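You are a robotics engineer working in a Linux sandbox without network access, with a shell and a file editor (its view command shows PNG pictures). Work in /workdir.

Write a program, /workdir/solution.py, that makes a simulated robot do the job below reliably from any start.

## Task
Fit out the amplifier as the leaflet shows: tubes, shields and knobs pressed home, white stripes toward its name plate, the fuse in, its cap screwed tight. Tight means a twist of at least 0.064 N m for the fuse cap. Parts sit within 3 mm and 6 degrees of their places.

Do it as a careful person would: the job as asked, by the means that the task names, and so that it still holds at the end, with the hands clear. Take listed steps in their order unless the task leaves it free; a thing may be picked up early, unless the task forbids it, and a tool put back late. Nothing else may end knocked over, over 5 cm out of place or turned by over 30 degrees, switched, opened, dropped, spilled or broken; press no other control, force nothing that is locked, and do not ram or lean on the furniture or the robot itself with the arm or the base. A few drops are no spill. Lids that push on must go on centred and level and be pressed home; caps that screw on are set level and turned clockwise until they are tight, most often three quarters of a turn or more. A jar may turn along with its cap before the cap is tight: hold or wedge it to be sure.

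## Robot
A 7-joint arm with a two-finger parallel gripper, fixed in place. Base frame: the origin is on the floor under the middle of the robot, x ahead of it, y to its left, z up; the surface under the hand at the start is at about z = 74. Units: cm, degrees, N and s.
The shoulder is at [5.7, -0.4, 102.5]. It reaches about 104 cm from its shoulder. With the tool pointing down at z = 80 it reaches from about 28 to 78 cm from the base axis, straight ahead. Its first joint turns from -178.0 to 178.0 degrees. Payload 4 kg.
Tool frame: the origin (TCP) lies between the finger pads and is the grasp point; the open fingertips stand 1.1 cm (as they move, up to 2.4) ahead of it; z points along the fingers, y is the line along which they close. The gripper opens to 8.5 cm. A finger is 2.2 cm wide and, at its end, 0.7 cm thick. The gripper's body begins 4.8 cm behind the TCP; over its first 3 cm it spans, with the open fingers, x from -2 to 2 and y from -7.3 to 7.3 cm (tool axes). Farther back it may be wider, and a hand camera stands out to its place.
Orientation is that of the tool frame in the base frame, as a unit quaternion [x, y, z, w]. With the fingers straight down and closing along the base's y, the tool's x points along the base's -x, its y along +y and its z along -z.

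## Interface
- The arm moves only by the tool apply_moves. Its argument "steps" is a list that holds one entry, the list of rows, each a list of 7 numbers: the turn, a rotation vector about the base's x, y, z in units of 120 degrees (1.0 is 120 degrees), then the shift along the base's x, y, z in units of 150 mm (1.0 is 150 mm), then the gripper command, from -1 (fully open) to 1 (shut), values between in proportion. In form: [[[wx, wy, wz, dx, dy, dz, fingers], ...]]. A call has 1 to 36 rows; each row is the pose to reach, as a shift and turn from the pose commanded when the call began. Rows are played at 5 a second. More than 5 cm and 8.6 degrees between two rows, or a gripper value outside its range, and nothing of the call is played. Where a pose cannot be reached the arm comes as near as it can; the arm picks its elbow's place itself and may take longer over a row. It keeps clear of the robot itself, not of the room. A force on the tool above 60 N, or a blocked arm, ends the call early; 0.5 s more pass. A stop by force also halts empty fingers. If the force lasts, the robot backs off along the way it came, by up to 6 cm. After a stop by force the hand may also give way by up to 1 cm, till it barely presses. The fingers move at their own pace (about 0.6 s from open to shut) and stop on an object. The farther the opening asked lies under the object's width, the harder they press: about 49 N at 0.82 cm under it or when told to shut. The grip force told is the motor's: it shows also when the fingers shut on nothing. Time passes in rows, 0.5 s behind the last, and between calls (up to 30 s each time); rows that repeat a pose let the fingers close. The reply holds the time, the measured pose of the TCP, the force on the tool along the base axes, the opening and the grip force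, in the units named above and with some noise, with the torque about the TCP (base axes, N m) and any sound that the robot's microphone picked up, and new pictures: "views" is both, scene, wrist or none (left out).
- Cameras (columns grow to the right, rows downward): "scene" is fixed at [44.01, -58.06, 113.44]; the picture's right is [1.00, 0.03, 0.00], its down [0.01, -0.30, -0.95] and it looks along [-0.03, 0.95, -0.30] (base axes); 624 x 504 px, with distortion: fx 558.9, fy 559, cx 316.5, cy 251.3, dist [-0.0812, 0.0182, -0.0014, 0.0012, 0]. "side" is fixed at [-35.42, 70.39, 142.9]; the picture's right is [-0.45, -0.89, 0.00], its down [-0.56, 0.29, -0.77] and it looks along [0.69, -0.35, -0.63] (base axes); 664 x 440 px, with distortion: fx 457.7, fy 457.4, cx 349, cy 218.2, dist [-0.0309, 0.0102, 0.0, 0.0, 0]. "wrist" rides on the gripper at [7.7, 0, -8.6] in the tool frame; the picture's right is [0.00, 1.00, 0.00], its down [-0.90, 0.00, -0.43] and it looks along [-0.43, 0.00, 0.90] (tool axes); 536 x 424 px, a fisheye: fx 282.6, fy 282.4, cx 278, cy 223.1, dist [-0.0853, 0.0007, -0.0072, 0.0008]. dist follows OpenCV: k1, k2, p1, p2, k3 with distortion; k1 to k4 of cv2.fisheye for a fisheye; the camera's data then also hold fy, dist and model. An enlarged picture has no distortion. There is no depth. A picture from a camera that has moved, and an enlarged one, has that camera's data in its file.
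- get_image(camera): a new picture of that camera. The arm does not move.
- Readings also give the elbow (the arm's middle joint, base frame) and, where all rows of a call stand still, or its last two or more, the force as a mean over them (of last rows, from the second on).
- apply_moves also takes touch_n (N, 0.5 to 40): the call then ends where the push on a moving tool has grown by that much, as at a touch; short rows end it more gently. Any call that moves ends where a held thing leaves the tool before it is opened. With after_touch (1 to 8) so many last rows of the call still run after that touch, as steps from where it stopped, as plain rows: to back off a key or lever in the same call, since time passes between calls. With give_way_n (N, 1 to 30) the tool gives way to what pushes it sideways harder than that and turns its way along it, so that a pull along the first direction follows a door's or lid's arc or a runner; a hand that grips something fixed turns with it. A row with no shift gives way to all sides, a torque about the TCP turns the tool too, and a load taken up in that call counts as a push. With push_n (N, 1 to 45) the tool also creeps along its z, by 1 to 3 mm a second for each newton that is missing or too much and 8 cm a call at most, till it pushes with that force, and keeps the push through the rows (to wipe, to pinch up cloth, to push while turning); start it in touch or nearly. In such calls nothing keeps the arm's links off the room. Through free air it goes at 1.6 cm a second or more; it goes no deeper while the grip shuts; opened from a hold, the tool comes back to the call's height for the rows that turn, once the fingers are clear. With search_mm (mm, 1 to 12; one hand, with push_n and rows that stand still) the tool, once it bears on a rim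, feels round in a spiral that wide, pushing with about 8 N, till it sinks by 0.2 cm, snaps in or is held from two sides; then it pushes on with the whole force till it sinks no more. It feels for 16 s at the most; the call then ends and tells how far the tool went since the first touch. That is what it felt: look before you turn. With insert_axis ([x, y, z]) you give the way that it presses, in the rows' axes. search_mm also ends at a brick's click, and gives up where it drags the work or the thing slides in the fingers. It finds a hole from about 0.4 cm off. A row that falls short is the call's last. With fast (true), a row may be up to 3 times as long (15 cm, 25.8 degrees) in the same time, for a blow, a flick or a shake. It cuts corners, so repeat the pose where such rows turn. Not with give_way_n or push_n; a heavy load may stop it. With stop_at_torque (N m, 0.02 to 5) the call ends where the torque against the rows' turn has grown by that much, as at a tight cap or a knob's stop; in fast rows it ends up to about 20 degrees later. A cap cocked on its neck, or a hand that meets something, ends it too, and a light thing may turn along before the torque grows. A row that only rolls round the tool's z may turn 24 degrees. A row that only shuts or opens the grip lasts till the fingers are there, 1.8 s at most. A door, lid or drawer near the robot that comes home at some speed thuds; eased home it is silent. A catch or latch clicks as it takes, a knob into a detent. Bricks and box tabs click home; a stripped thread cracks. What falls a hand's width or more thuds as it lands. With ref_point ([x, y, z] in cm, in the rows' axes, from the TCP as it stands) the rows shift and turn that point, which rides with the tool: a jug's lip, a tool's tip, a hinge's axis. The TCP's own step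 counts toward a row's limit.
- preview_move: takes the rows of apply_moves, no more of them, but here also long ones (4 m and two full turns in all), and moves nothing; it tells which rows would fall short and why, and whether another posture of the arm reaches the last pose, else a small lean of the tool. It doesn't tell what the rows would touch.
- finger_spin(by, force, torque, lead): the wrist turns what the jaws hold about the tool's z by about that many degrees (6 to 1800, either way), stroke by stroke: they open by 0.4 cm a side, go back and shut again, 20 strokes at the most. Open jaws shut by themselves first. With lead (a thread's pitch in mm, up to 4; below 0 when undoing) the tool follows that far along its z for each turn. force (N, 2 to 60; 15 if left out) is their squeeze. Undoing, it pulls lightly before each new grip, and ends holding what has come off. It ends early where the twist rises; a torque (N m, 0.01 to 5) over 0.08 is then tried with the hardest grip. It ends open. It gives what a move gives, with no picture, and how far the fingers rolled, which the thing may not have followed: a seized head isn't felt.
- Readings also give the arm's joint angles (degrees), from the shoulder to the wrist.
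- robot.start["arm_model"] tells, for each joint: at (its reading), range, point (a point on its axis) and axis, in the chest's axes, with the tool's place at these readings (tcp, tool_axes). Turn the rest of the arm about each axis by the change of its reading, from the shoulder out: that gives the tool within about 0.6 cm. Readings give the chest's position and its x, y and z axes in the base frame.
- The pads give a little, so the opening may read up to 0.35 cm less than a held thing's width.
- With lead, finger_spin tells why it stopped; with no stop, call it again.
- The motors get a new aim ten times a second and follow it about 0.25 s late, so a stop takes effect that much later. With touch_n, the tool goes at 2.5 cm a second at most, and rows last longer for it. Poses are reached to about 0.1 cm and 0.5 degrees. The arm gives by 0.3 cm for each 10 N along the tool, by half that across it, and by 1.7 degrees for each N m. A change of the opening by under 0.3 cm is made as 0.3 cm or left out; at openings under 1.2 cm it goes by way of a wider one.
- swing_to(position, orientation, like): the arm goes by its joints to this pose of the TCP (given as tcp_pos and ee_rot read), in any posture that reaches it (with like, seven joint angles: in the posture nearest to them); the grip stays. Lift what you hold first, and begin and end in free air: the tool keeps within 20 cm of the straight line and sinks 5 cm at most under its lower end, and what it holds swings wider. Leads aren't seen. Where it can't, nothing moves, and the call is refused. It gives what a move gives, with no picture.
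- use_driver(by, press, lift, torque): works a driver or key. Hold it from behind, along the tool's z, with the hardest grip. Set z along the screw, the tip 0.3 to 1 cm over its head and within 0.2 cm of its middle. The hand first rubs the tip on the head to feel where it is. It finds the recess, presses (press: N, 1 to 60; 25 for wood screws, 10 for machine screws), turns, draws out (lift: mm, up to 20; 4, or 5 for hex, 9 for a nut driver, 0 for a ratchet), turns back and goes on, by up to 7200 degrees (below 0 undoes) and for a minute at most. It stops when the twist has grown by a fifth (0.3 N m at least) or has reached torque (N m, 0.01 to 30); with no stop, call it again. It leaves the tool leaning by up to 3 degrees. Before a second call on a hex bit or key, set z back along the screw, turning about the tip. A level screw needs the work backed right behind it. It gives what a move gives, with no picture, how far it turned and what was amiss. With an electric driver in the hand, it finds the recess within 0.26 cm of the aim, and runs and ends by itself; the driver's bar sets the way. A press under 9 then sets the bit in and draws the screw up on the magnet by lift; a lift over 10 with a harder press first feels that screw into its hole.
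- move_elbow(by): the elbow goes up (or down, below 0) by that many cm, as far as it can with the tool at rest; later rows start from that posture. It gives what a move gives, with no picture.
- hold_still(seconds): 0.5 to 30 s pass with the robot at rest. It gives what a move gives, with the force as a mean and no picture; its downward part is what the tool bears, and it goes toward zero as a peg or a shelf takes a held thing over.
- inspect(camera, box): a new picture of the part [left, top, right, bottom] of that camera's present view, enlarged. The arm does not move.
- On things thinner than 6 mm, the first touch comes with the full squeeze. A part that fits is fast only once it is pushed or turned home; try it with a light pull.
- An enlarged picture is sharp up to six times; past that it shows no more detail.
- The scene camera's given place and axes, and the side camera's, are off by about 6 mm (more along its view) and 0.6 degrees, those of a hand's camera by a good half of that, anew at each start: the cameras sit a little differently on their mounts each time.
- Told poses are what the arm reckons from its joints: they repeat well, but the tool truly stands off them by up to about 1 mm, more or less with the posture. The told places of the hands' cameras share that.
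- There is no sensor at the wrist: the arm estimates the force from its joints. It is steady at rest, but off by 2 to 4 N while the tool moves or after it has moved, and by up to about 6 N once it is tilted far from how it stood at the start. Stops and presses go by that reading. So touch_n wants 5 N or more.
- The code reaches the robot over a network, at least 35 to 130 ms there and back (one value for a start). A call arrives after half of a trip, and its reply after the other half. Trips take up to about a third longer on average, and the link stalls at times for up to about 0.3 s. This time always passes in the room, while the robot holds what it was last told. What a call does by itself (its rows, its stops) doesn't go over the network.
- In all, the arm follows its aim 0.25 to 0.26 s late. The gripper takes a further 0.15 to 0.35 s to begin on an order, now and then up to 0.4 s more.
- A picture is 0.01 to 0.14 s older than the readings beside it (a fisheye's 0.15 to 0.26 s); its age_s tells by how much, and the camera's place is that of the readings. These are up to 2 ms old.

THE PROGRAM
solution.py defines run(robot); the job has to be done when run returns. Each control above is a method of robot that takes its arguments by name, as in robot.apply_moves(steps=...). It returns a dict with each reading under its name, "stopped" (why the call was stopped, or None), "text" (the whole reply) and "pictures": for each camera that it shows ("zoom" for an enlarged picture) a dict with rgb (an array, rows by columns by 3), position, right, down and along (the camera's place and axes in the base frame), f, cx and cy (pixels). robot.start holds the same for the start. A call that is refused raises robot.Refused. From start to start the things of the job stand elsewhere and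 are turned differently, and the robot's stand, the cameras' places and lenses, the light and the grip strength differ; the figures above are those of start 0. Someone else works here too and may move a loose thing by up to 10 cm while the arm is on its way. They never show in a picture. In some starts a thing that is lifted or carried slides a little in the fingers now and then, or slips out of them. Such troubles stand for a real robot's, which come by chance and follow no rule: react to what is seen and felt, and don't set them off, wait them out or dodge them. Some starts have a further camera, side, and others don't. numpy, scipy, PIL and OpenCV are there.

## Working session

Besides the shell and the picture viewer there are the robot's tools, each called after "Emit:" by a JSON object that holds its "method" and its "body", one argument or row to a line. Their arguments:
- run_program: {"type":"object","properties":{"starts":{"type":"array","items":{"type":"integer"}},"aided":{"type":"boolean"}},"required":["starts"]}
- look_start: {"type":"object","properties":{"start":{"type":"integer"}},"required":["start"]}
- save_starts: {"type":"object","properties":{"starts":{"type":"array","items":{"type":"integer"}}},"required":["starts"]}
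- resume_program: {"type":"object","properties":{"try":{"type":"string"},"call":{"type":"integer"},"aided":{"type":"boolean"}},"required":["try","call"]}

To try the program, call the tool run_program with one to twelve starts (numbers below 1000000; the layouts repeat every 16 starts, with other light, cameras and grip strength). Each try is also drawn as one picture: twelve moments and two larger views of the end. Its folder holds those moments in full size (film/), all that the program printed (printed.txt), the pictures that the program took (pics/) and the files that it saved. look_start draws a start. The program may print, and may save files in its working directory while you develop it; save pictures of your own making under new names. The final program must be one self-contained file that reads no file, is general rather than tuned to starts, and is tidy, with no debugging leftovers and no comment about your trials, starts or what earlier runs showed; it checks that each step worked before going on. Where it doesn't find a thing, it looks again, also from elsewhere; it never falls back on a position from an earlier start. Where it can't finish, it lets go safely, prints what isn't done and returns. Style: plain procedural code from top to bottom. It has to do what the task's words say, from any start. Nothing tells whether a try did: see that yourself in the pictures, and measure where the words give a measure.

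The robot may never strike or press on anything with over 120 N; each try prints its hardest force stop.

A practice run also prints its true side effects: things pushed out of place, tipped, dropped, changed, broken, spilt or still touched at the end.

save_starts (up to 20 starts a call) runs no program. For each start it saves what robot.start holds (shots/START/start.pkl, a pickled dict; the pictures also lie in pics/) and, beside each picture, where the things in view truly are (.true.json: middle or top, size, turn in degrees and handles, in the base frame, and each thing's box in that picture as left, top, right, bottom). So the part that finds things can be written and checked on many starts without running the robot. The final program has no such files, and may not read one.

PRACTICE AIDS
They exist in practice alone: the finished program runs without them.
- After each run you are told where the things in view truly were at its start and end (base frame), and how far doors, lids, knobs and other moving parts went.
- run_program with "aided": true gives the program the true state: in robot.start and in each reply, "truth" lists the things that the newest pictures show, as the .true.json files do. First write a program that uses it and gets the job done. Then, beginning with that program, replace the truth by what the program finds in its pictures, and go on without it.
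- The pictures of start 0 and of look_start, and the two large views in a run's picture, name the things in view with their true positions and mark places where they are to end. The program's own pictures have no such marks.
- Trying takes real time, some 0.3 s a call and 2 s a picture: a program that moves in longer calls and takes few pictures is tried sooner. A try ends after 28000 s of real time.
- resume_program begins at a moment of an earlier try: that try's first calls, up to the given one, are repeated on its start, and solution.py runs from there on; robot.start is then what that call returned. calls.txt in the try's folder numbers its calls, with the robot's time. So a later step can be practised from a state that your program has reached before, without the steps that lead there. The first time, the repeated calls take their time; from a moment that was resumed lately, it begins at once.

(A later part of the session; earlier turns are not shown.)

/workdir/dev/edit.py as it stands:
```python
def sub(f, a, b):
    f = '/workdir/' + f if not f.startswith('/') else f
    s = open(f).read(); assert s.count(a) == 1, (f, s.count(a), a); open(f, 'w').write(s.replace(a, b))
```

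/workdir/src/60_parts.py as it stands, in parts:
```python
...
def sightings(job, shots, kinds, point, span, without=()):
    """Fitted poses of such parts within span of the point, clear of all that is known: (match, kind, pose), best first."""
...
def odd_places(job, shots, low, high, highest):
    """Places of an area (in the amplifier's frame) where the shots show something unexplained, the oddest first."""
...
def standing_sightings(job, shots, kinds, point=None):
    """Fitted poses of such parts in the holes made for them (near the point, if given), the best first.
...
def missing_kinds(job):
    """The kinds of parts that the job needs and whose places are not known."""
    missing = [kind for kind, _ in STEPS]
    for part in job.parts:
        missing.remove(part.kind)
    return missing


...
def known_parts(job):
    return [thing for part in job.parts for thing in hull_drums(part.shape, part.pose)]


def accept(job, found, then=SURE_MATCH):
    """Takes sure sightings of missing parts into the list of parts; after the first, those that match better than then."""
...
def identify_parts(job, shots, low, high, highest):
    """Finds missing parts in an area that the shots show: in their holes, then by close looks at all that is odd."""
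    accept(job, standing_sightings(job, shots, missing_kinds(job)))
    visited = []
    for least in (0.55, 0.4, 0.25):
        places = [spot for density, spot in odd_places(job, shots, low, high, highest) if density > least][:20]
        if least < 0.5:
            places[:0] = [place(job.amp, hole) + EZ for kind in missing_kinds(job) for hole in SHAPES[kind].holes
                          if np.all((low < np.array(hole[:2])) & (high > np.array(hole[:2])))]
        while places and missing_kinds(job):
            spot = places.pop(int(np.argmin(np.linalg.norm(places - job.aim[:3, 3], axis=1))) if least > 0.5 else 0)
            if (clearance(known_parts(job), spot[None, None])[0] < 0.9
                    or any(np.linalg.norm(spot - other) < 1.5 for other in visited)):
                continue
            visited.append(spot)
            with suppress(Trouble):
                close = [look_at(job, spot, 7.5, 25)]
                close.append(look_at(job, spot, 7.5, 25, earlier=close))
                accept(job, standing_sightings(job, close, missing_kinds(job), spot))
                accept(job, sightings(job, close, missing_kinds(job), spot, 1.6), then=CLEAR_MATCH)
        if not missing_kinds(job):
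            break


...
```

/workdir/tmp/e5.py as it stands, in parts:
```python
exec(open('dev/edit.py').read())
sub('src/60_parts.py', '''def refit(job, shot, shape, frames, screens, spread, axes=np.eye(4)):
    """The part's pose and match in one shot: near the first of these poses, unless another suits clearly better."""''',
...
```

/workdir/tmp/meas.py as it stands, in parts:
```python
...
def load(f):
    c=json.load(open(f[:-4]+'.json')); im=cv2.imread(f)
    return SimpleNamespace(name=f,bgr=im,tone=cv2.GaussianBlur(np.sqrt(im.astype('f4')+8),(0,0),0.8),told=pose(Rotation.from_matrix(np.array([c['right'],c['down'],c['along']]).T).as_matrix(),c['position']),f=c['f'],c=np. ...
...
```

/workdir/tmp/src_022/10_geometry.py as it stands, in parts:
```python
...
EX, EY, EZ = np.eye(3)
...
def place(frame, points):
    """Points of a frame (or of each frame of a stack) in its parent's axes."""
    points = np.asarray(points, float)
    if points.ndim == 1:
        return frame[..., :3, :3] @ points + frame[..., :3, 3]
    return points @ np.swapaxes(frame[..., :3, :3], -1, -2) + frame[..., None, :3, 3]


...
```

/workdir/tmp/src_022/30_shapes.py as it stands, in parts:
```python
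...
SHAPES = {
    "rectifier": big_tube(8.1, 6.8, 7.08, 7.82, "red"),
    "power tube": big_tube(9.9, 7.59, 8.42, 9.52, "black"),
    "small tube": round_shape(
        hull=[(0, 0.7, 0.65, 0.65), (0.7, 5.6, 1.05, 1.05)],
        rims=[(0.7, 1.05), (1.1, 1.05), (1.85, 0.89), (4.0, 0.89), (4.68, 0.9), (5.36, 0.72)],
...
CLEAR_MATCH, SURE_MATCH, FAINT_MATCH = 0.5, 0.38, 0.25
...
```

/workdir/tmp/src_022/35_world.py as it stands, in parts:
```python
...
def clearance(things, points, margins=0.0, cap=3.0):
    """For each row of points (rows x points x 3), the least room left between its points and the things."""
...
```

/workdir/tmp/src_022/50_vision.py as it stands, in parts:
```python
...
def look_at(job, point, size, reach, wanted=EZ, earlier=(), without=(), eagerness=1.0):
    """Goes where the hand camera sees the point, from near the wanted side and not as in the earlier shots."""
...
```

```bash
cd /workdir; cat src/85_fitting.py src/90_main.py; cat dev/common.py dev/edit.py dev/brief.py
```

```text
# ---------------------------------------------------------------- fitting a part

def press_home(job, move):
    """Presses the held part home till it snaps in, and lets go; what slides in the grip is pressed from above."""
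    part = job.held
    for force in (14, 22, 30, 37):
        if "snap" not in job.heard and height_over(job, move.goal) > -0.35:
            push(job, force, 6)
            state(job, f"push {force}")
    push(job, 2, 5)
    state(job, "unloaded")
    let_go(job, move.opening)
    part.pose = move.goal
    if "snap" not in job.heard:
        upright = turn(np.cross(job.aim[:3, 2], -EZ), np.degrees(1.0)) @ job.aim
        tool = pose(upright[:3, :3], place(part.pose, (part.shape.length + fingertip_reach(0) + 0.7) * EZ))
        glide(job, shift(EZ) @ tool)
        set_fingers(job, 0)
        glide(job, shift(-1.3 * EZ) @ tool, step=0.15, touch_n=6)
        state(job, "on top")
        push(job, 45, 9)
        state(job, "pressed")
        push(job, 2, 5)
        glide(job, shift(EZ) @ tool, step=1.0)
    if "snap" not in job.heard:
        raise Trouble(f"the {part.kind} did not snap home")


def screw_tight(job, move):
    """Screws the held cap down till it stays tight, and lets go."""
    cap, job.held = job.held, None
    cap.pose, tight = move.goal, 0
    for _ in range(6):
        if tight < 2:
            note(job, job.robot.finger_spin(by=1200, force=15, torque=CAP_TORQUE, lead=CAP_PITCH))
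            log(job, "spin", job.reading["fingers rolled"], job.reading["strokes"], job.reading["stopped"], np.round(height_over(job, move.goal), 2), job.heard)
            tight = tight + 1 if "torque" in (job.reading["stopped"] or "") else 0
    job.opening = job.reading["finger_gap"]
    glide(job, over(cap, job.aim, job.opening), step=1.0)
    if tight < 2:
        raise Trouble("the fuse cap did not get tight")


def check_place(job, part, home):
    """Looks at the part in its place: is it there, straight, with its stripe to the name plate?"""
    part.pose, screens = home, obstacles(job, [part] + [other for other in job.parts if distance(other.pose, home) < 1])
    set_fingers(job, FULL_OPENING)
    shot = look_at_part(job, part, stripe_side(part))
    frame, match = fit_part(job, [shot], SHAPES[part.kind], home, screens, [0.3, 0.2, 0.1, 0.06], (0.1, 0.1, 0.1, 1, 1, 1))
    part.pose = pose(home[:3, :3], frame[:3, 3])
    if part.shape.stripe:
        find_stripe(job, [shot], part, screens)
        part.pose = stood_straight(job, shot, part.shape, part.pose)
    log(job, "check", round(match, 2), np.round((inverse(home) @ frame)[:3, 3], 2), np.round(tilt(frame), 1), where(job, part))
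    if match < FAINT_MATCH or distance(frame, home) > 0.35 or tilt(frame) > 5:
        raise Trouble(f"the {part.kind} does not sit in its place")
    if part.shape.stripe and (not part.shape.stripe_seen or angle(part.pose[:3, 0], home[:3, 0]) > 4):
        raise Trouble(f"the {part.kind}'s stripe does not face the name plate")
    part.pose, part.fitted = home, True


def install(job, move, spot, home):
    """Fits the held part in its place."""
    part = job.held
    tops = [other.pose[2, 3] + other.shape.length for other in job.parts if other.fitted and distance(other.pose, home) < 2]
    job.heard = ""
    start = shift(CAP_TRAVEL * EZ * (part.kind == "fuse cap")) @ move.goal
    depth = max([spot[2]] + tops) - start[2, 3]
    if not (lower(job, start, depth) or lower(job, start, depth)):
        glide(job, holding_at(job, start, depth + 2), step=0.5)
        raise Trouble(f"the {part.kind} did not go in")
    if part.kind == "fuse":
        let_go(job, move.opening)
    elif part.kind == "fuse cap":
        screw_tight(job, move)
    else:
        press_home(job, move)
    check_place(job, part, home)


def make_room(job, part):
    """Moves the nearest loose part out of this one's way."""
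    others = [other for other in job.parts if other is not part and not other.fitted]
    gaps = [np.linalg.norm(middle(other.shape, other.pose) - middle(part.shape, part.pose)) for other in others]
    if not any(gaps[index] < 14 and relocate(job, others[index]) for index in np.argsort(gaps)):
        raise Trouble(f"there is no way to take the {part.kind}")


def teeters(job, part):
    """Whether a light part lies where a slight roll would take it over an edge."""
    if part.shape.holes or abs(tilt(part.pose) - 90) > 5:
        return False
    spots = middle(part.shape, part.pose) + np.outer([-0.6, 0.6], np.cross(part.pose[:3, 2], EZ))
    return np.any(surface_height(job, spots) < spots[:, 2] - part.shape.radius - 0.6)


def secure_edges(job):
    """Takes parts that teeter on the board's edges to safety, since any touch of the board may set them rolling.

    Those nearest to the table's front edge go first.
    """
    for _ in range(3):
        parts = [part for part in job.parts if teeters(job, part)]
        if parts:
            log(job, "===== secure", [part.kind for part in parts])
            with attempt(job):
                tidy_up(job)
                relocate(job, min(parts, key=lambda part: place(inverse(job.amp), middle(part.shape, part.pose))[1]))


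def advance(job, part, spot):
    """Brings the part one move nearer to its place, or into it."""
    home = job.amp @ shift([spot[0], spot[1], part.shape.seat])
    keep(f"state_{job.reading['t']:06.1f}.pkl", job)
    if job.troubled or tilt(part.pose) > 8 or part.shape.stripe:
        locate(job, part)
    move = plan_move(job, part, home)
    if move is None:
        return make_room(job, part)
    log(job, "move: pitch", round(angle(move.grasp[:3, 2], -EZ)), "cost", round(move.cost, 1), "open", round(move.opening - move.width, 2), "to", np.round((inverse(job.amp) @ move.goal)[:3, 3], 1), "tilt", round(tilt(move.goal)))
    take(job, part, move)
    if distance(move.goal, home) < 0.1:
        install(job, move, spot, home)
    else:
        put_down(job, move.goal, move.opening)


def fit_out(job, kind, spot):
    """Does one step of the leaflet, with new tries where something goes wrong."""
    log(job, "=====", kind, spot)
    for _ in range(16):
        with attempt(job):
            tidy_up(job)
            if not loose_parts(job, kind):
                search(job)
            parts = loose_parts(job, kind)
            if not parts:
                break
            part = min(parts, key=lambda part: (part.tries // 6, tilt(part.pose) > 8, distance(part.pose, job.aim)))
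            part.tries += 1
            advance(job, part, spot)
            if part.fitted:
                return
    raise Trouble(f"no {kind} could be found and fitted")


# ---------------------------------------------------------------- the job

def start_job(robot):
    start = robot.start
    job = SimpleNamespace(robot=robot, arm={name: np.array(value, float) for name, value in start["arm_model"].items()},
                          chest=pose(np.array(start["chest axes"]).T, start["chest position"]), opening=FULL_OPENING,
                          camera_error=np.eye(4), heard="", amp=None, parts=[], held=None, in_hand=None, lost_near=None,
                          troubled=False, bystanders=[], refused=[], offsets=[],
                          unexplored=[box(np.eye(4), (-200, 200), (-200, 200), (0, 100.5))])
    note(job, start)
    job.lens = read_picture(job, start["pictures"]["wrist"])
    return job


def withdraw(job):
    """Sets down what the hand may still hold, and takes it clear of everything."""
    for _ in range(3):
        with suppress(Trouble, job.robot.Refused):
            recover(job)
            return travel(job, aloft(job, bearing(job.aim[:3, 3])))


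def run(robot):
    job = start_job(robot)
    steps = list(STEPS)
    try:
        find_amplifier(job)
        take_stock(job)
        keep("stock.pkl", job)
        secure_edges(job)
        while steps:
            kind, (_, spot) = steps[0]
            fit_out(job, kind, spot)
            del steps[0]
        print("The amplifier is fitted out.")
    except (Trouble, robot.Refused) as trouble:
        print(f"Stopped: {trouble}. Not fitted: {', '.join(kind for kind, _ in steps)}.")
    withdraw(job)


import pickle, time


def slim(s):
    return SimpleNamespace(rgb=s.rgb.astype(np.uint8), told=s.told, opening=s.opening, focus=s.focus, centre=s.centre, fisheye=s.fisheye)


def keep(name, job, shots=(), **more):
    pickle.dump(dict(shots=[slim(s) for s in shots], amp=job.amp, camera_error=job.camera_error, arm=job.arm, chest=job.chest, bystanders=job.bystanders,
                     offsets=job.offsets, t=job.reading["t"], lens=slim(job.lens), opening=job.opening, aim=job.aim, in_hand=job.in_hand,
                     held=[i for i, p in enumerate(job.parts) if p is job.held],
                     parts=[dict({k: v for k, v in vars(p).items() if k != "shape"}, seen=p.shape.stripe_seen) for p in job.parts], **more), open(name, "wb"))


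def resumed_job(robot, path):
    d = pickle.load(open(path, "rb"))
    if "lens" not in d:
        number = int(path.split("start")[1].split("/")[0])
        c = pickle.load(open(f"/workdir/shots/{number}/start.pkl", "rb"))["pictures"]["wrist"]
        d["lens"] = SimpleNamespace(told=None, opening=8.5, rgb=c["rgb"], focus=np.array([c["f"], c["fy"]]), centre=np.array([c["cx"], c["cy"]]), fisheye=c["dist"])
    job = SimpleNamespace(robot=robot, arm=d["arm"], chest=d["chest"], opening=d.get("opening", FULL_OPENING), camera_error=d["camera_error"], amp=d["amp"],
                          held=None, troubled=False, heard="", lost_near=None, in_hand=d.get("in_hand"), bystanders=d["bystanders"], refused=[], offsets=d.get("offsets", []), unexplored=[], lens=d["lens"])
    job.parts = [SimpleNamespace(shape=SimpleNamespace(**{**vars(SHAPES[p["kind"]]), "stripe_seen": p.get("seen", False)}), **p) for p in d["parts"]]
    for index in d.get("held", []):
        job.held = job.parts[index]
    note(job, robot.hold_still(seconds=0.5), d.get("aim"))
    return job


def log(job, *words):
    with open("log.txt", "a") as file:
        print(f"{job.reading.get('t', 0):6.1f}", *words, file=file)


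def where(job, part):
    frame = inverse(job.amp) @ part.pose
    return f"foot {np.round(frame[:3, 3], 2).tolist()} tilt {tilt(frame):.1f} az {bearing(frame[:3, 2]):.0f} spin {bearing(frame[:3, 0]):.1f}"


def state(job, label):
    r = job.reading
    foot = "" if job.held is None else np.round((inverse(job.amp) @ tool_pose(job) @ job.in_hand)[:3, 3], 2).tolist()
    log(job, label, foot, "F", r["wrist_force"], "T", r["ft_torque"], "gap", r["finger_gap"], "stop:", r["stopped"], [l for l in r["text"].split("\n")[10:] if not l.startswith(("chest", "joints allow", "elbow", "stopped in row"))])


TRUE_NAMES = {"rectifier": "rectifier tube", "power tube": "black power tube", "small tube": "small glass tube", "shield": "tube shield",
              "fuse": "glass fuse", "fuse cap": "fuse cap", "knob": "control knob"}
RECORDS, TRUTH = [], {}


def watch(job, reply):
    TRUTH["now"] = reply.get("truth")
    TRUTH["n"] = TRUTH.get("n", 0) + 1


def record(job, shots, frame, part=None):
    part = part or job.held
    c = middle(part.shape, frame)
    true = min([t for t in TRUTH.get("now") or [] if t["name"] == TRUE_NAMES[part.kind]], key=lambda t: np.linalg.norm(t["centre"] - c), default=None)
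    if true:
        log(job, "      truth: off", np.round(c - true["centre"], 2), "tilt", round(tilt(frame)), true["tilt"], "yaw", round(bearing(frame[:3, 0])), true["yaw"])
    RECORDS.append(dict(offset=np.mean(job.offsets, axis=0), n=TRUTH.get("n"), count=len(shots) if isinstance(shots, list) else 1, kind=part.kind, frame=frame, held=job.held is not None, in_hand=job.in_hand,
                        tool=tool_pose(job), true=true, t=job.reading["t"], gap=job.reading["finger_gap"], seen=part.shape.stripe_seen, camera_error=job.camera_error, amp=job.amp))
    pickle.dump(RECORDS, open("records.pkl", "wb"))


def sub(f, a, b):
    f = '/workdir/' + f if not f.startswith('/') else f
    s = open(f).read(); assert s.count(a) == 1, (f, s.count(a), a); open(f, 'w').write(s.replace(a, b))
"""python3 dev/brief.py 021 : the lines of the logs that matter"""
import sys, glob, re
for run in sorted(sum((glob.glob(f'/workdir/runs/{a}*') for a in sys.argv[1:]), []), key=lambda r: int(r.split('start')[1])):
    print('##', run.split('/')[-1]); step = ''
    for line in open(run + '/log.txt') if glob.glob(run + '/log.txt') else ():
        w = line.split()
        if '=====' in line: step = ' '.join(w[2:5])
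        low = w[1] in ('held', 'located', 'check') and float(next(x for x in w[2:] if re.fullmatch(r'-?[\d.]+', x))) < {'held': 0.22, 'located': 0.42, 'check': 0.3}[w[1]]
        low |= w[1] == 'last' and float(w[3]) < 0.33
        low |= w[1] == 'found' and float(next(x for x in w[2:] if re.fullmatch(r'-?[\d.]+', x))) < 0.42
        if low or re.search(r'TROUBLE|secure|short|search_mm|on top|met |text|thud|crack|slid', line):
            print(f'[{step}]', re.sub(r'stopped in row \d+: |; the commanded.*| T \[.*?\]', '', line.strip())[:170])
```

```bash
cd /workdir; ls runs | tail -20; grep -n "" runs/022*start45/log.txt | sed -n 1,140p | cut -c1-230
```

```text
021_start17
021_start19
021_start21
021_start23
021_start24
021_start25
021_start27
021_start30
022_start26
022_start28
022_start29
022_start31
022_start34
022_start35
022_start36
022_start39
022_start42
022_start44
022_start45
022_start47
1:  77.8 found small tube 0.51 foot [-24.53, -7.45, 75.9] tilt 0.1 az -77 spin 0.0
2:  77.8 found small tube 0.45 foot [-24.51, 0.03, 75.9] tilt 0.6 az 22 spin -0.0
3:  77.8 found small tube 0.39 foot [-24.5, 7.53, 75.91] tilt 0.7 az 95 spin 0.0
4:  88.0 found fuse cap 0.65 foot [48.31, -12.31, 75.11] tilt 89.4 az 91 spin 91.1
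5: 102.1 found knob 0.67 foot [20.67, -9.02, 75.17] tilt 0.8 az 112 spin 44.6
6: 129.5 found shield 0.6 foot [12.56, -11.42, 76.69] tilt 91.0 az -145 spin 35.3
7: 142.4 found shield 0.51 foot [-3.73, -12.87, 76.69] tilt 90.2 az 1 spin -179.8
8: 158.1 found knob 0.63 foot [3.3, 14.97, 74.66] tilt 32.0 az 78 spin 87.0
9: 171.2 found shield 0.65 foot [13.92, 18.91, 75.48] tilt 90.5 az -179 spin 0.2
10: 182.5 short 0.27 [ 0.1  0.1 -0.1] chest axes: [[1.0, 0.0, 0.0], [0.0, 1.0, 0.0], [0.0, 0.0, 1.0]]
11: 208.0 found rectifier 0.5 foot [-37.86, 3.47, 75.59] tilt 89.7 az 96 spin 96.5
12: 219.3 found power tube 0.5 foot [-24.59, -13.04, 76.71] tilt 90.5 az -179 spin 2.4
13: 405.5 ===== rectifier (-5.2, 5.5, 81.4)
14: 425.1 located rectifier 0.58 0.11
15: 425.1 stripe [ 0.15  0.06 10.24]
16: 425.1 foot [-37.84, 3.4, 75.5] tilt 89.3 az 96 spin -173.7
17: 425.1       truth: off [-0.11 -0.14 -0.04] tilt 89 90 yaw 142 141.0
18: 425.1 move: pitch 105 cost 8.7 open 1.1 to [-40.9  -8.5  75.6] tilt 90
19: 439.5 last look 0.54 [0.04 0.02 0.  ] [-0.   0.   0.4]
20: 439.5       truth: off [-0.09 -0.1  -0.04] tilt 89 90 yaw 142 141.0
21: 445.8 shut 3.13 48.0 [0.0, 0.4, 2.7] [-0.03 -0.01  0.01]
22: 448.3       truth: off [-0.07 -0.09 -0.06] tilt 90 90 yaw 142 142.0
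23: 448.3 held 0.51 foot [ 0.01 -0.   -0.06] turn [ 0.1 -0.8 -0.2]
24: 460.8       truth: off [-0.01 -0.06  0.02] tilt 90 90 yaw -75 -75.0
25: 460.8 held 0.56 foot [ 0.01  0.   -0.02] turn [ 0.  -0.3 -0.1]
26: 464.6 touch [-40.96, -8.48, 75.61] F [-1.6, 0.4, 2.6] T [0.06, -0.41, 0.18] gap 3.13 stop: stopped in row 7: the force on the tool changed by as much as was asked; the commanded pose now lies on the row's line, as far along as
27: 475.5 located rectifier 0.16 0.08
28: 475.5 better 0.58 0.3 2.0
29: 475.5 stripe [ 0.16  0.   10.06]
30: 475.5 foot [-41.21, -8.3, 75.66] tilt 89.7 az -121 spin -30.6
31: 475.5       truth: off [-0.05 -0.12  0.09] tilt 90 90 yaw -75 -75.0
32: 475.5 move: pitch 63 cost 11.5 open 1.1 to [-31.5   7.5  75.6] tilt 0
33: 494.6 last look 0.57 [-0.02  0.03  0.  ] [-0.   0.  -0.4]
34: 494.6       truth: off [-0.07 -0.07  0.1 ] tilt 90 90 yaw -76 -75.0
35: 500.5 shut 3.19 48.1 [-1.6, 0.4, 1.4] [ 0.04 -0.03  0.02]
36: 503.2       truth: off [-0.05 -0.06  0.13] tilt 90 90 yaw -75 -75.0
37: 503.2 held 0.57 foot [ 0.03 -0.05 -0.01] turn [ 0.1  0.3 -0.3]
38: 516.6       truth: off [-0.21 -0.03 -0.02] tilt 0 0 yaw 91 91.0
39: 516.6 held 0.52 foot [ 0.01  0.01 -0.01] turn [-0.   0.1  0. ]
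40: 522.5 touch [-31.49, 7.57, 75.58] F [-0.4, 1.6, 4.6] T [-0.21, 0.45, -0.05] gap 3.19 stop: stopped in row 17: the force on the tool changed by as much as was asked; the commanded pose now lies on the row's line, as far along a
41: 540.4 located rectifier 0.48 0.16
42: 540.4 stripe [0.3  0.   0.79]
43: 540.4 foot [-31.4, 7.63, 75.57] tilt 0.0 az 0 spin 135.5
44: 540.4       truth: off [-0.16 -0.02 -0.06] tilt 0 0 yaw 91 91.0
45: 540.4 move: pitch 0 cost 1.8 open 1.1 to [-5.2  5.5 80.4] tilt 0
46: 549.3 last look 0.58 [ 0.04  0.06 -0.  ] [-0. -0. -0.]
47: 549.3       truth: off [-0.12  0.04 -0.07] tilt 0 0 yaw 91 91.0
48: 556.3 shut 3.16 48.1 [1.1, 0.3, 1.1] [0.03 0.02 0.01]
49: 558.8       truth: off [-0.1   0.04 -0.08] tilt 0 0 yaw 91 91.0
50: 558.8 held 0.59 foot [-0.02 -0.03  0.02] turn [ 0.2 -0.6  0. ]
51: 569.0       truth: off [-0.    0.   -0.07] tilt 0 0 yaw -44 -45.0
52: 569.0 held 0.44 foot [-0.01  0.02 -0.  ] turn [-0.2 -0.1 -0. ]
53: 574.9 touch [-5.17, 5.55, 80.5] F [-0.6, 0.1, 2.3] T [-0.01, 0.03, 0.03] gap 3.16 stop: stopped in row 17: the force on the tool changed by as much as was asked; the commanded pose now lies on the row's line, as far along as t
54: 576.7 push 14 [-5.15, 5.61, 80.48] F [-1.3, -1.7, 12.9] T [-0.15, 0.02, 0.04] gap 3.16 stop: None []
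55: 578.5 push 22 [-5.12, 5.58, 80.36] F [-3.3, -5.7, 21.5] T [-0.16, 0.19, 0.03] gap 3.16 stop: None ['heard: snap']
56: 580.0 unloaded [-5.12, 5.58, 80.36] F [1.7, 0.0, 0.3] T [0.12, -0.03, 0.04] gap 3.16 stop: None []
57: 587.4 stripe [0.61 0.   1.54]
58: 587.4 check 0.36 [-0.02  0.05  0.03] 0.4 foot [-5.21, 5.57, 80.45] tilt 0.0 az 0 spin 1.4
59: 587.4 ===== power tube (0.0, 5.5, 81.4)
60: 594.7 located power tube 0.52 0.06
61: 594.7 stripe [ 0.04  0.   12.63]
62: 594.7 foot [-24.58, -12.98, 76.74] tilt 89.7 az -179 spin -88.6
63: 594.7       truth: off [ 0.02 -0.01 -0.01] tilt 90 90 yaw -133 -134.0
64: 594.7 move: pitch 90 cost 8.1 open 1.1 to [-46.8 -15.1  75.6] tilt 90
65: 610.2 last look 0.59 [-0.06 -0.07  0.  ] [-0.  -0.  -0.5]
66: 610.2       truth: off [-0.01 -0.05 -0.01] tilt 90 90 yaw -134 -134.0
67: 616.1 shut 3.13 47.7 [-0.3, 1.1, 2.4] [ 0.03 -0.01  0.03]
68: 618.6       truth: off [ 0.03 -0.03 -0.03] tilt 90 90 yaw -134 -134.0
69: 618.6 held 0.33 foot [ 0.03 -0.   -0.04] turn [ 0.  -0.8 -0.1]
70: 629.3       truth: off [-0.05 -0.05  0.05] tilt 88 88 yaw 85 85.0
71: 629.3 held 0.25 foot [0.05 0.01 0.22] turn [ 0.   2.  -0.1]
72: 633.0 touch [-46.87, -15.08, 75.67] F [0.6, 0.9, 2.7] T [-0.05, 0.2, 0.09] gap 3.13 stop: stopped in row 7: the force on the tool changed by as much as was asked; the commanded pose now lies on the row's line, as far along as 
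73: 647.7 located power tube 0.01 0.05
74: 647.7 better 0.55 0.47 1.0
75: 647.7 stripe [ 0.12  0.   10.66]
76: 647.7 foot [-46.6, -15.5, 75.58] tilt 89.5 az 40 spin 129.6
77: 647.7       truth: off [-0.09 -0.07  0.04] tilt 89 90 yaw 85 84.0
78: 647.7 move: pitch 45 cost 8.3 open 1.1 to [-31.5  -7.5  75.6] tilt 0
79: 660.7 last look 0.46 [-0.02 -0.03 -0.01] [-0.  -0.1 -0.2]
80: 660.7       truth: off [-0.11 -0.12  0.04] tilt 89 90 yaw 85 84.0
81: 667.2 shut 3.19 47.1 [1.2, -0.4, 2.1] [0.05 0.   0.03]
82: 669.7       truth: off [-0.07 -0.13  0.07] tilt 88 88 yaw 85 85.0
83: 669.7 held 0.5 foot [-0.11 -0.01  0.08] turn [-0.1 -1.4  0.1]
84: 683.4       truth: off [ 0.1  -0.02 -0.01] tilt 1 0 yaw -88 -63.0
85: 683.4 held 0.23 foot [-0.1  -0.02  0.09] turn [ 0.1 -1.5 -0.1]
86: 687.4 touch [-31.53, -7.47, 76.58] F [0.1, -0.1, 1.1] T [0.14, -0.01, 0.07] gap 3.19 stop: stopped in row 9: the force on the tool changed by as much as was asked; the commanded pose now lies on the row's line, as far along as
87: 689.7 nudged {} [-31.55, -7.48, 76.59] F [0.6, -1.3, 7.4] T [-0.03, 0.07, 0.1] gap 3.19 stop: None []
88: 698.4 text ["joints allow a turn about the tool's z of: [140.0, -270.0]", 'the tool went since the first touch: [0.55, 0.05, -0.96]', 'chest position: [0.0, 0.0, 102.49]', 'chest axes: [[1.0, 0.0, 0.0], [0.0, 1.0, 0.0], [0.0, 
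89: 698.4 nudged {'search_mm': 5} [-31.23, -7.09, 75.65] F [0.2, -0.6, 1.5] T [0.07, -0.13, 0.15] gap 3.19 stop: stopped in row 8: it sank and bears again, or is held from two sides; the commanded pose is now the measured one ['th
90: 712.8 located power tube -0.13 0.1
91: 712.8 better 0.49 3.36 89.0
92: 721.5 located power tube 0.43 0.12
93: 721.5 stripe [ 0.71  0.   10.  ]
94: 721.5 foot [-31.61, -10.03, 78.08] tilt 88.8 az 70 spin -20.9
95: 721.5       truth: off [-0.13 -0.05 -0.  ] tilt 89 90 yaw -66 -66.0
96: 721.5 move: pitch 63 cost 10.0 open 1.1 to [-31.5   7.5  75.6] tilt 0
97: 732.1 last look 0.34 [0.06 0.06 0.  ] [-0.   0.  -0.3]
98: 732.1       truth: off [-0.05 -0.02 -0.01] tilt 89 90 yaw -66 -66.0
99: 738.0 shut 3.19 48.0 [0.2, 0.1, 1.8] [0.02 0.02 0.02]
100: 740.5       truth: off [0.3  0.15 0.25] tilt 89 90 yaw -66 -66.0
101: 740.5 held 0.45 foot [ 0.24 -0.04 -0.36] turn [ 0.2 -0.4  0.3]
102: 750.6       truth: off [-0.28  0.02  0.48] tilt 0 1 yaw -117 -115.0
103: 750.6 held 0.54 foot [0.02 0.   0.04] turn [-0.   0.4 -0. ]
104: 755.8 touch [-31.5, 7.61, 76.07] F [0.1, 2.4, 2.9] T [-0.18, 0.4, -0.15] gap 3.19 stop: stopped in row 16: the force on the tool changed by as much as was asked; the commanded pose now lies on the row's line, as far along as 
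105: 767.6 located power tube 0.48 0.27
106: 767.6 stripe [0.87 0.02 1.41]
107: 767.6 foot [-31.41, 7.71, 75.7] tilt 0.0 az 0 spin -69.7
108: 767.6       truth: off [-0.12  0.04  0.06] tilt 0 0 yaw -114 -115.0
109: 767.6 move: pitch 0 cost 1.8 open 1.1 to [-0.   5.5 80.4] tilt 0
110: 780.4 last look 0.63 [ 0.04  0.01 -0.  ] [-0.1 -0.  -0. ]
111: 780.4       truth: off [-0.07  0.05  0.06] tilt 0 0 yaw -114 -115.0
112: 787.8 shut 3.13 47.7 [0.2, 0.9, 3.7] [-0.05  0.06  0.09]
113: 790.3       truth: off [-0.02  0.11  0.14] tilt 0 0 yaw -114 -115.0
114: 790.3 held 0.53 foot [0.01 0.   0.02] turn [-0.1 -0.3 -0. ]
115: 800.0       truth: off [-0.16  0.01  0.14] tilt 0 0 yaw -45 -45.0
116: 800.0 held 0.42 foot [-0.03 -0.01  0.  ] turn [ 0.  -0.3  0. ]
117: 805.5 touch [0.02, 5.52, 80.63] F [0.0, 0.8, 3.7] T [-0.06, -0.09, 0.04] gap 3.13 stop: stopped in row 17: the force on the tool changed by as much as was asked; the commanded pose now lies on the row's line, as far along as 
118: 807.3 push 14 [-0.01, 5.58, 80.61] F [-1.1, 0.1, 13.4] T [-0.14, 0.08, 0.03] gap 3.13 stop: None []
119: 809.0 push 22 [-0.07, 5.56, 80.51] F [-2.8, -1.9, 21.3] T [-0.25, 0.15, 0.02] gap 3.13 stop: None ['heard: snap']
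120: 810.6 unloaded [-0.07, 5.56, 80.51] F [0.5, 3.3, 0.5] T [0.09, -0.1, 0.0] gap 3.13 stop: None []
121: 816.7 short 0.25 [-0.3 -0.1  0.1] chest axes: [[1.0, 0.0, -0.0001], [0.0, 1.0, 0.0], [0.0001, 0.0, 1.0]]
122: 818.6 stripe [0.47 0.   1.35]
123: 818.6 check 0.36 [-0.06 -0.02  0.01] 0.1 foot [-0.06, 5.47, 80.41] tilt 0.0 az 0 spin 0.7
124: 818.6 ===== power tube (5.2, 5.5, 81.4)
125: 866.4 found power tube 0.61 foot [-31.4, 5.02, 78.17] tilt 89.1 az -16 spin -17.2
126: 902.2 found fuse 0.57 foot [31.5, -7.53, 75.2] tilt 0.3 az -88 spin 0.0
127: 911.1 located power tube 0.51 0.08
128: 911.1 stripe [ 0.04  0.   12.2 ]
129: 911.1 foot [-31.42, 4.94, 78.16] tilt 88.9 az -15 spin 74.7
130: 911.1       truth: off [-0.09 -0.    0.07] tilt 89 90 yaw 30 29.0
131: 911.1 move: pitch 90 cost 6.0 open 1.1 to [-38.8  -4.9  75.6] tilt 90
132: 922.9 last look 0.55 [0.03 0.01 0.01] [ 0.1  0.  -0.2]
133: 922.9       truth: off [-0.07 -0.01  0.07] tilt 89 90 yaw 30 29.0
134: 928.5 shut 3.19 47.7 [0.9, 1.3, 0.8] [ 0.   -0.05  0.03]
135: 931.0       truth: off [-0.12 -0.01  0.08] tilt 90 90 yaw 30 30.0
136: 931.0 held 0.54 foot [ 0.04 -0.04 -0.01] turn [-0.   0.5 -0.4]
137: 941.3       truth: off [-0.02  0.03  0.09] tilt 90 90 yaw -78 -79.0
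138: 941.3 held 0.55 foot [0.   0.   0.01] turn [ 0.  -0.1  0.1]
139: 945.2 touch [-38.81, -4.86, 75.61] F [1.8, 0.3, 2.4] T [-0.06, 0.32, 0.16] gap 3.19 stop: stopped in row 7: the force on the tool changed by as much as was asked; the commanded pose now lies on the row's line, as far along as
140: 959.5 located power tube 0.49 0.12
```

```bash
cd /workdir; cat > tmp/e1.py <<'EOF'
exec(open('dev/edit.py').read())
sub('src/60_parts.py', '''    for least in (0.55, 0.4, 0.25):
        places = [spot for density, spot in odd_places(job, shots, low, high, highest) if density > least][:20]
        if least < 0.5:
            places[:0] = [place(job.amp, hole) + EZ for kind in missing_kinds(job) for hole in SHAPES[kind].holes
                          if np.all((low < np.array(hole[:2])) & (high > np.array(hole[:2])))]
''', '''    for least in (0.55, None, 0.4, 0.25):
        if least is None:
            places = [place(job.amp, hole) + EZ for kind in missing_kinds(job) for hole in SHAPES[kind].holes
                      if np.all((low < np.array(hole[:2])) & (high > np.array(hole[:2])))]
        else:
            places = [spot for density, spot in odd_places(job, shots, low, high, highest) if density > least][:20]
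''')
EOF
sed -n '/^def identify_parts/,/^def take_stock/p' src/60_parts.py | head -5; cat dev/off.py; cat tmp/s4.py | head -40
```

```text
def identify_parts(job, shots, low, high, highest):
    """Finds missing parts in an area that the shots show: in their holes, then by close looks at all that is odd."""
    accept(job, standing_sightings(job, shots, missing_kinds(job)))
    visited = []
    for least in (0.55, 0.4, 0.25):
"""offline helpers: exec'd on top of the library"""
import sys, pickle, json, time, glob, re, os
sys.path.insert(0, '/workdir')
for _f in sorted(glob.glob('/workdir/src/*.py')):
    exec(compile(open(_f).read(), _f, 'exec'))
from mont import mont
np.set_printoptions(precision=2, suppress=True, linewidth=200)

def blank_job(start=0):
    s = pickle.load(open(f'/workdir/shots/{start % 16}/start.pkl', 'rb'))
    return start_job(SimpleNamespace(start=s))

def load_png(job, f, opening=8.5):
    c = json.load(open(f[:-4] + '.json')); c['rgb'] = cv2.imread(f)[..., ::-1]
    job.reading = dict(job.reading, finger_gap=opening)
    s = read_picture(job, c); s.name = f
    return s

def revive(job, s):
    c = dict(rgb=s.rgb, right=s.told[:3, 0], down=s.told[:3, 1], along=s.told[:3, 2], position=s.told[:3, 3], f=s.focus[0], fy=s.focus[1], cx=s.centre[0], cy=s.centre[1], dist=s.fisheye)
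    job.reading = dict(job.reading, finger_gap=s.opening)
    return read_picture(job, c)

def load_pkl(f):
    d = pickle.load(open(f, 'rb'))
    job = blank_job(); job.amp, job.camera_error, job.arm, job.chest = d['amp'], d['camera_error'], d['arm'], d['chest']
    return job, [revive(job, s) for s in d['shots']], d

def canvas(shot, scale=1):
    im = np.ascontiguousarray(shot.rgb[..., ::-1].astype(np.uint8))
    return cv2.resize(im, None, fx=scale, fy=scale, interpolation=cv2.INTER_CUBIC) if scale != 1 else im

def dots(im, shot, local, colour=(0, 255, 0), scale=1):
    for u in (project(shot, local) + 0.5) * scale - 0.5:
        if 0 <= u[0] < im.shape[1] - 1 and 0 <= u[1] < im.shape[0] - 1:
            im[int(round(u[1])), int(round(u[0]))] = colour
    return im

def log(job, *words): print(*words)

def where(job, part):
    frame = inverse(job.amp) @ part.pose
    return f"foot {np.round(frame[:3, 3], 2).tolist()} tilt {tilt(frame):.1f} az {bearing(frame[:3, 2]):.0f} spin {bearing(frame[:3, 0]):.1f}"

def load_stock(f):
    d = pickle.load(open(f, 'rb'))
    job = blank_job(); job.amp, job.camera_error, job.arm, job.chest, job.bystanders = d['amp'], d['camera_error'], d['arm'], d['chest'], d['bystanders']
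    job.parts = [SimpleNamespace(shape=SHAPES[p['kind']], kind=p['kind'], pose=p['pose'], fitted=p['fitted']) for p in d['parts']]
    job.unexplored = []
    return job

def overlay(job, shot, shape, frame, size=400, span=None, screens=(), centre=None):
    c = middle(shape, frame) if centre is None else centre
    local = place(inverse(camera_pose(job, shot)), c); u = project(shot, local)
    r = max(8, int((span or (max(shape.length / 2, shape.radius) + 0.7)) * shot.focus[0] / local[2])); k = size / (2 * r)
    M = np.array([[k, 0, size / 2 - k * u[0]], [0, k, size / 2 - k * u[1]]])
    im = cv2.warpAffine(canvas(shot), M, (size, size), flags=cv2.INTER_CUBIC)
    seen = in_cameras(job, [shot], frame)[0]
    pts, _ = part_outline(job, shape, list(screens))(shot, seen)
    for p in project(shot, place(seen, pts)) if len(pts) else ():
        cv2.circle(im, tuple(np.round((M[:, :2] @ p + M[:, 2]) * 16).astype(int).tolist()), 18, (0, 255, 0), -1, cv2.LINE_AA, 4)
    return im

def sheet(ims, cols=4, out='/workdir/tmp/a.png'):
    ims = list(ims) + [np.zeros_like(ims[0])] * (-len(ims) % cols)
    cv2.imwrite(out, np.vstack([np.hstack(ims[i:i + cols]) for i in range(0, len(ims), cols)]))


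def told_pose(job, picture):
    axes = Rotation.from_matrix(np.array([picture[name] for name in ("right", "down", "along")]).T).as_matrix()
    offset = getattr(job, 'offset', np.zeros(6))
    return shift(np.array(picture["position"]) + offset[:3]) @ turn(offset[3:]) @ pose(axes)

def pictures_of(run):
    return sorted(glob.glob(f'{run}/pics/*zoom.png'), key=lambda f: int(f.split('/')[-1].split('_')[0]))

def rec_shots(job, run, r):
    job.offset = r.get('offset', np.zeros(6))
    return [load_png(job, f, r['gap']) for f in pictures_of(run)[r['n'] - r['count']:r['n']]]

def keep(*a, **k): pass
exec(open('/workdir/dev/off.py').read())
import sys
def stock_shots(run, tmax=None):
    d=pickle.load(open(run+'/stock.pkl','rb'))
    job=load_stock(run+'/stock.pkl'); job.offset=np.mean(d['offsets'],axis=0); job.refused=[]
    times=[float(l.split()[1]) for l in open(run+'/calls.txt') if l.split()[3]=='inspect']
    shots=[]
    for f,t in zip(pictures_of(run),times):
        if t>(tmax or d['t']+0.5): break
        s=load_png(job,f); s.t=t; shots.append(s)
    return job,shots
if __name__=='__main__':
  for run in sys.argv[1:]:
    job,shots=stock_shots('/workdir/runs/'+run)
    rows=[]
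    for s in shots:
        for part in job.parts:
            if part.kind!='small tube': continue
            hole=min(SMALL_HOLES,key=lambda h: np.linalg.norm(place(job.amp,h)-part.pose[:3,3]))
            fr=in_hole(job,part.shape,hole)
            if not in_view(job,s,place(fr,[[0,0,0.7],[0,0,5.5]]),[],25).all(): continue
            things=obstacles(job,[part])
            g,m=fit_part(job,[s],part.shape,fr,things,[0.3,0.2,0.12,0.08],(0.3,0.3,0.01,0.01,0.01,0.01),s.told)
            if m>0.4:
                rows.append([*(s.told[:3,:3].T@(g-fr)[:3,3])[:2],*(g-fr)[:3,3],distance(s.told,fr),m])
    rows=np.array(rows)
    print(run,len(rows),'cam mean',rows[:,:2].mean(0),'sd',rows[:,:2].std(0),'world mean',rows[:,2:5].mean(0),'rms',np.sqrt((rows[:,:2]**2).sum(1).mean()).round(2),'err',np.round(job.camera_error[:3,3],2),turn_between(np.eye(4),job.camera_error),'amp',job.amp[:3,3],round(bearing(job.amp[:3,0]),2))
    if len(sys.argv)==2: print(rows)
```

```bash
cd /workdir; cat > tmp/e1.py <<'EOF'
exec(open('dev/edit.py').read())
s = open('src/60_parts.py').read()
a, b = s.index('def identify_parts'), s.index('def take_stock')
s = s[:a] + '''def examine(job, places, visited, nearest_first=True):
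    """Takes two close looks at each of the places that is new and unexplained, as long as parts are missing."""
    while places and missing_kinds(job):
        spot = places.pop(int(np.argmin(np.linalg.norm(places - job.aim[:3, 3], axis=1))) if nearest_first else 0)
        if (clearance(known_parts(job), spot[None, None])[0] < 0.9
                or any(np.linalg.norm(spot - other) < 1.5 for other in visited)):
            continue
        visited.append(spot)
        with suppress(Trouble):
            close = [look_at(job, spot, 7.5, 25)]
            close.append(look_at(job, spot, 7.5, 25, earlier=close))
            accept(job, standing_sightings(job, close, missing_kinds(job), spot))
            accept(job, sightings(job, close, missing_kinds(job), spot, 1.6), then=CLEAR_MATCH)


def identify_parts(job, shots, low, high, highest):
    """Finds missing parts in an area that the shots show: in their holes, then by close looks at all that is odd."""
    accept(job, standing_sightings(job, shots, missing_kinds(job)))
    visited = []
    for kind in ("small tube", "power tube", "fuse"):
        holes = [hole for hole in SHAPES[kind].holes if np.all((low < np.array(hole[:2])) & (high > np.array(hole[:2])))]
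        for hole in holes:
            if kind in missing_kinds(job):
                examine(job, [place(job.amp, hole) + EZ], visited)
    for least in (0.55, 0.4, 0.25):
        if missing_kinds(job):
            places = [spot for density, spot in odd_places(job, shots, low, high, highest) if density > least]
            examine(job, places[:20], visited, nearest_first=least > 0.5)


''' + s[b:]
open('src/60_parts.py', 'w').write(s)
EOF
grep -h "found" runs/02[12]*/log.txt | awk '$1<130' | grep -E "power tube|rectifier" | awk '{print $3,$4,$(NF-4)}' | awk '{k=$1; t=($NF<10)?"up":"lying"; c[k" "t]++} END{for(x in c) print x,c[x]}'; python3 - <<'EOF'
import json,glob
for n in range(16):
    seen={}
    for f in glob.glob(f'/workdir/shots/{n}/pics/*.true.json')+glob.glob(f'/workdir/shots/{n}/*.true.json'):
        for t in json.load(open(f)):
            if isinstance(t,dict): seen[(t['name'],tuple(t.get('centre',[])))]=t
    print(n,[(t['name'].split()[0][:4]+t['name'].split()[-2][:2],t.get('tilt')) for t in seen.values() if 'tube' in t['name'] and 'shield' not in t['name'] and 'rack' not in t['name'] and 'socket' not in t['name'] or t['name']=='glass fuse'])
EOF
```

```text
power up 19
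0 []
1 []
2 []
3 []
4 []
5 []
6 []
7 []
8 []
9 []
10 []
11 []
12 []
13 []
14 []
15 []
```

```bash
cd /workdir; for r in runs/02[12]*; do echo -n "$(basename $r): "; grep -h " found " $r/log.txt | awk '$1<420' | sed -E 's/ +/ /g' | grep -E "tube|rectifier|found fuse 0" | sed -E 's/^ ?([0-9.]+) found ([a-z ]+) ([0-9.]+) foot .* tilt ([0-9.]+).*/\1 \2 \4/' | awk '{printf "%s:%s@%d ", substr($2,1,3), ($NF<10)?"up":"LY", $1}'; echo; done
```

```text
021_start17: pow:up@83 sma:up@83 sma:up@83 sma:up@83 pow:up@83 rec:LY@155 fus:up@166 
021_start19: sma:up@79 sma:up@79 sma:up@79 pow:up@79 pow:LY@154 rec:LY@167 fus:up@179 rec:LY@239 
021_start21: sma:up@78 sma:up@78 pow:up@78 sma:up@78 fus:up@78 pow:LY@151 rec:LY@163 
021_start23: sma:up@78 sma:up@78 sma:up@78 pow:up@78 fus:up@78 rec:LY@143 pow:LY@153 
021_start24: sma:up@77 sma:up@77 sma:up@77 pow:up@77 pow:LY@161 rec:LY@172 fus:up@181 
021_start25: sma:up@82 sma:up@82 pow:up@82 sma:up@82 fus:up@82 pow:LY@136 rec:LY@147 
021_start27: sma:up@82 pow:up@82 sma:up@82 sma:up@82 pow:LY@157 rec:LY@167 fus:up@181 
021_start30: sma:up@77 sma:up@77 sma:up@77 fus:up@77 pow:up@77 rec:LY@163 pow:LY@183 
022_start26: sma:up@82 sma:up@82 pow:up@82 sma:up@82 fus:up@82 pow:LY@171 rec:LY@184 
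022_start28: sma:up@87 sma:up@87 sma:up@87 pow:up@87 fus:up@87 pow:LY@181 rec:LY@191 
022_start29: sma:up@81 sma:up@81 pow:up@81 sma:up@81 pow:LY@178 rec:LY@189 fus:up@201 
022_start31: sma:up@82 sma:up@82 sma:up@82 pow:up@82 pow:LY@179 rec:LY@191 fus:up@203 
022_start34: sma:up@84 sma:up@84 sma:up@84 pow:up@84 fus:up@84 rec:LY@168 pow:LY@193 
022_start35: sma:up@82 sma:up@82 sma:up@82 pow:up@82 fus:up@82 pow:LY@173 rec:LY@195 
022_start36: 
022_start39: sma:up@81 sma:up@81 sma:up@81 pow:up@81 fus:up@81 rec:LY@159 pow:LY@172 
022_start42: sma:up@78 sma:up@78 sma:up@78 pow:up@78 fus:up@113 pow:LY@186 rec:LY@198 
022_start44: sma:up@80 pow:up@80 sma:up@80 sma:up@80 pow:LY@172 rec:LY@195 fus:up@208 
022_start45: sma:up@77 sma:up@77 sma:up@77 rec:LY@208 pow:LY@219 
022_start47: sma:up@83 sma:up@83 sma:up@83 pow:up@83 pow:LY@180 rec:LY@194 fus:up@207 grep: runs/022_start36/log.txt: No such file or directory
```

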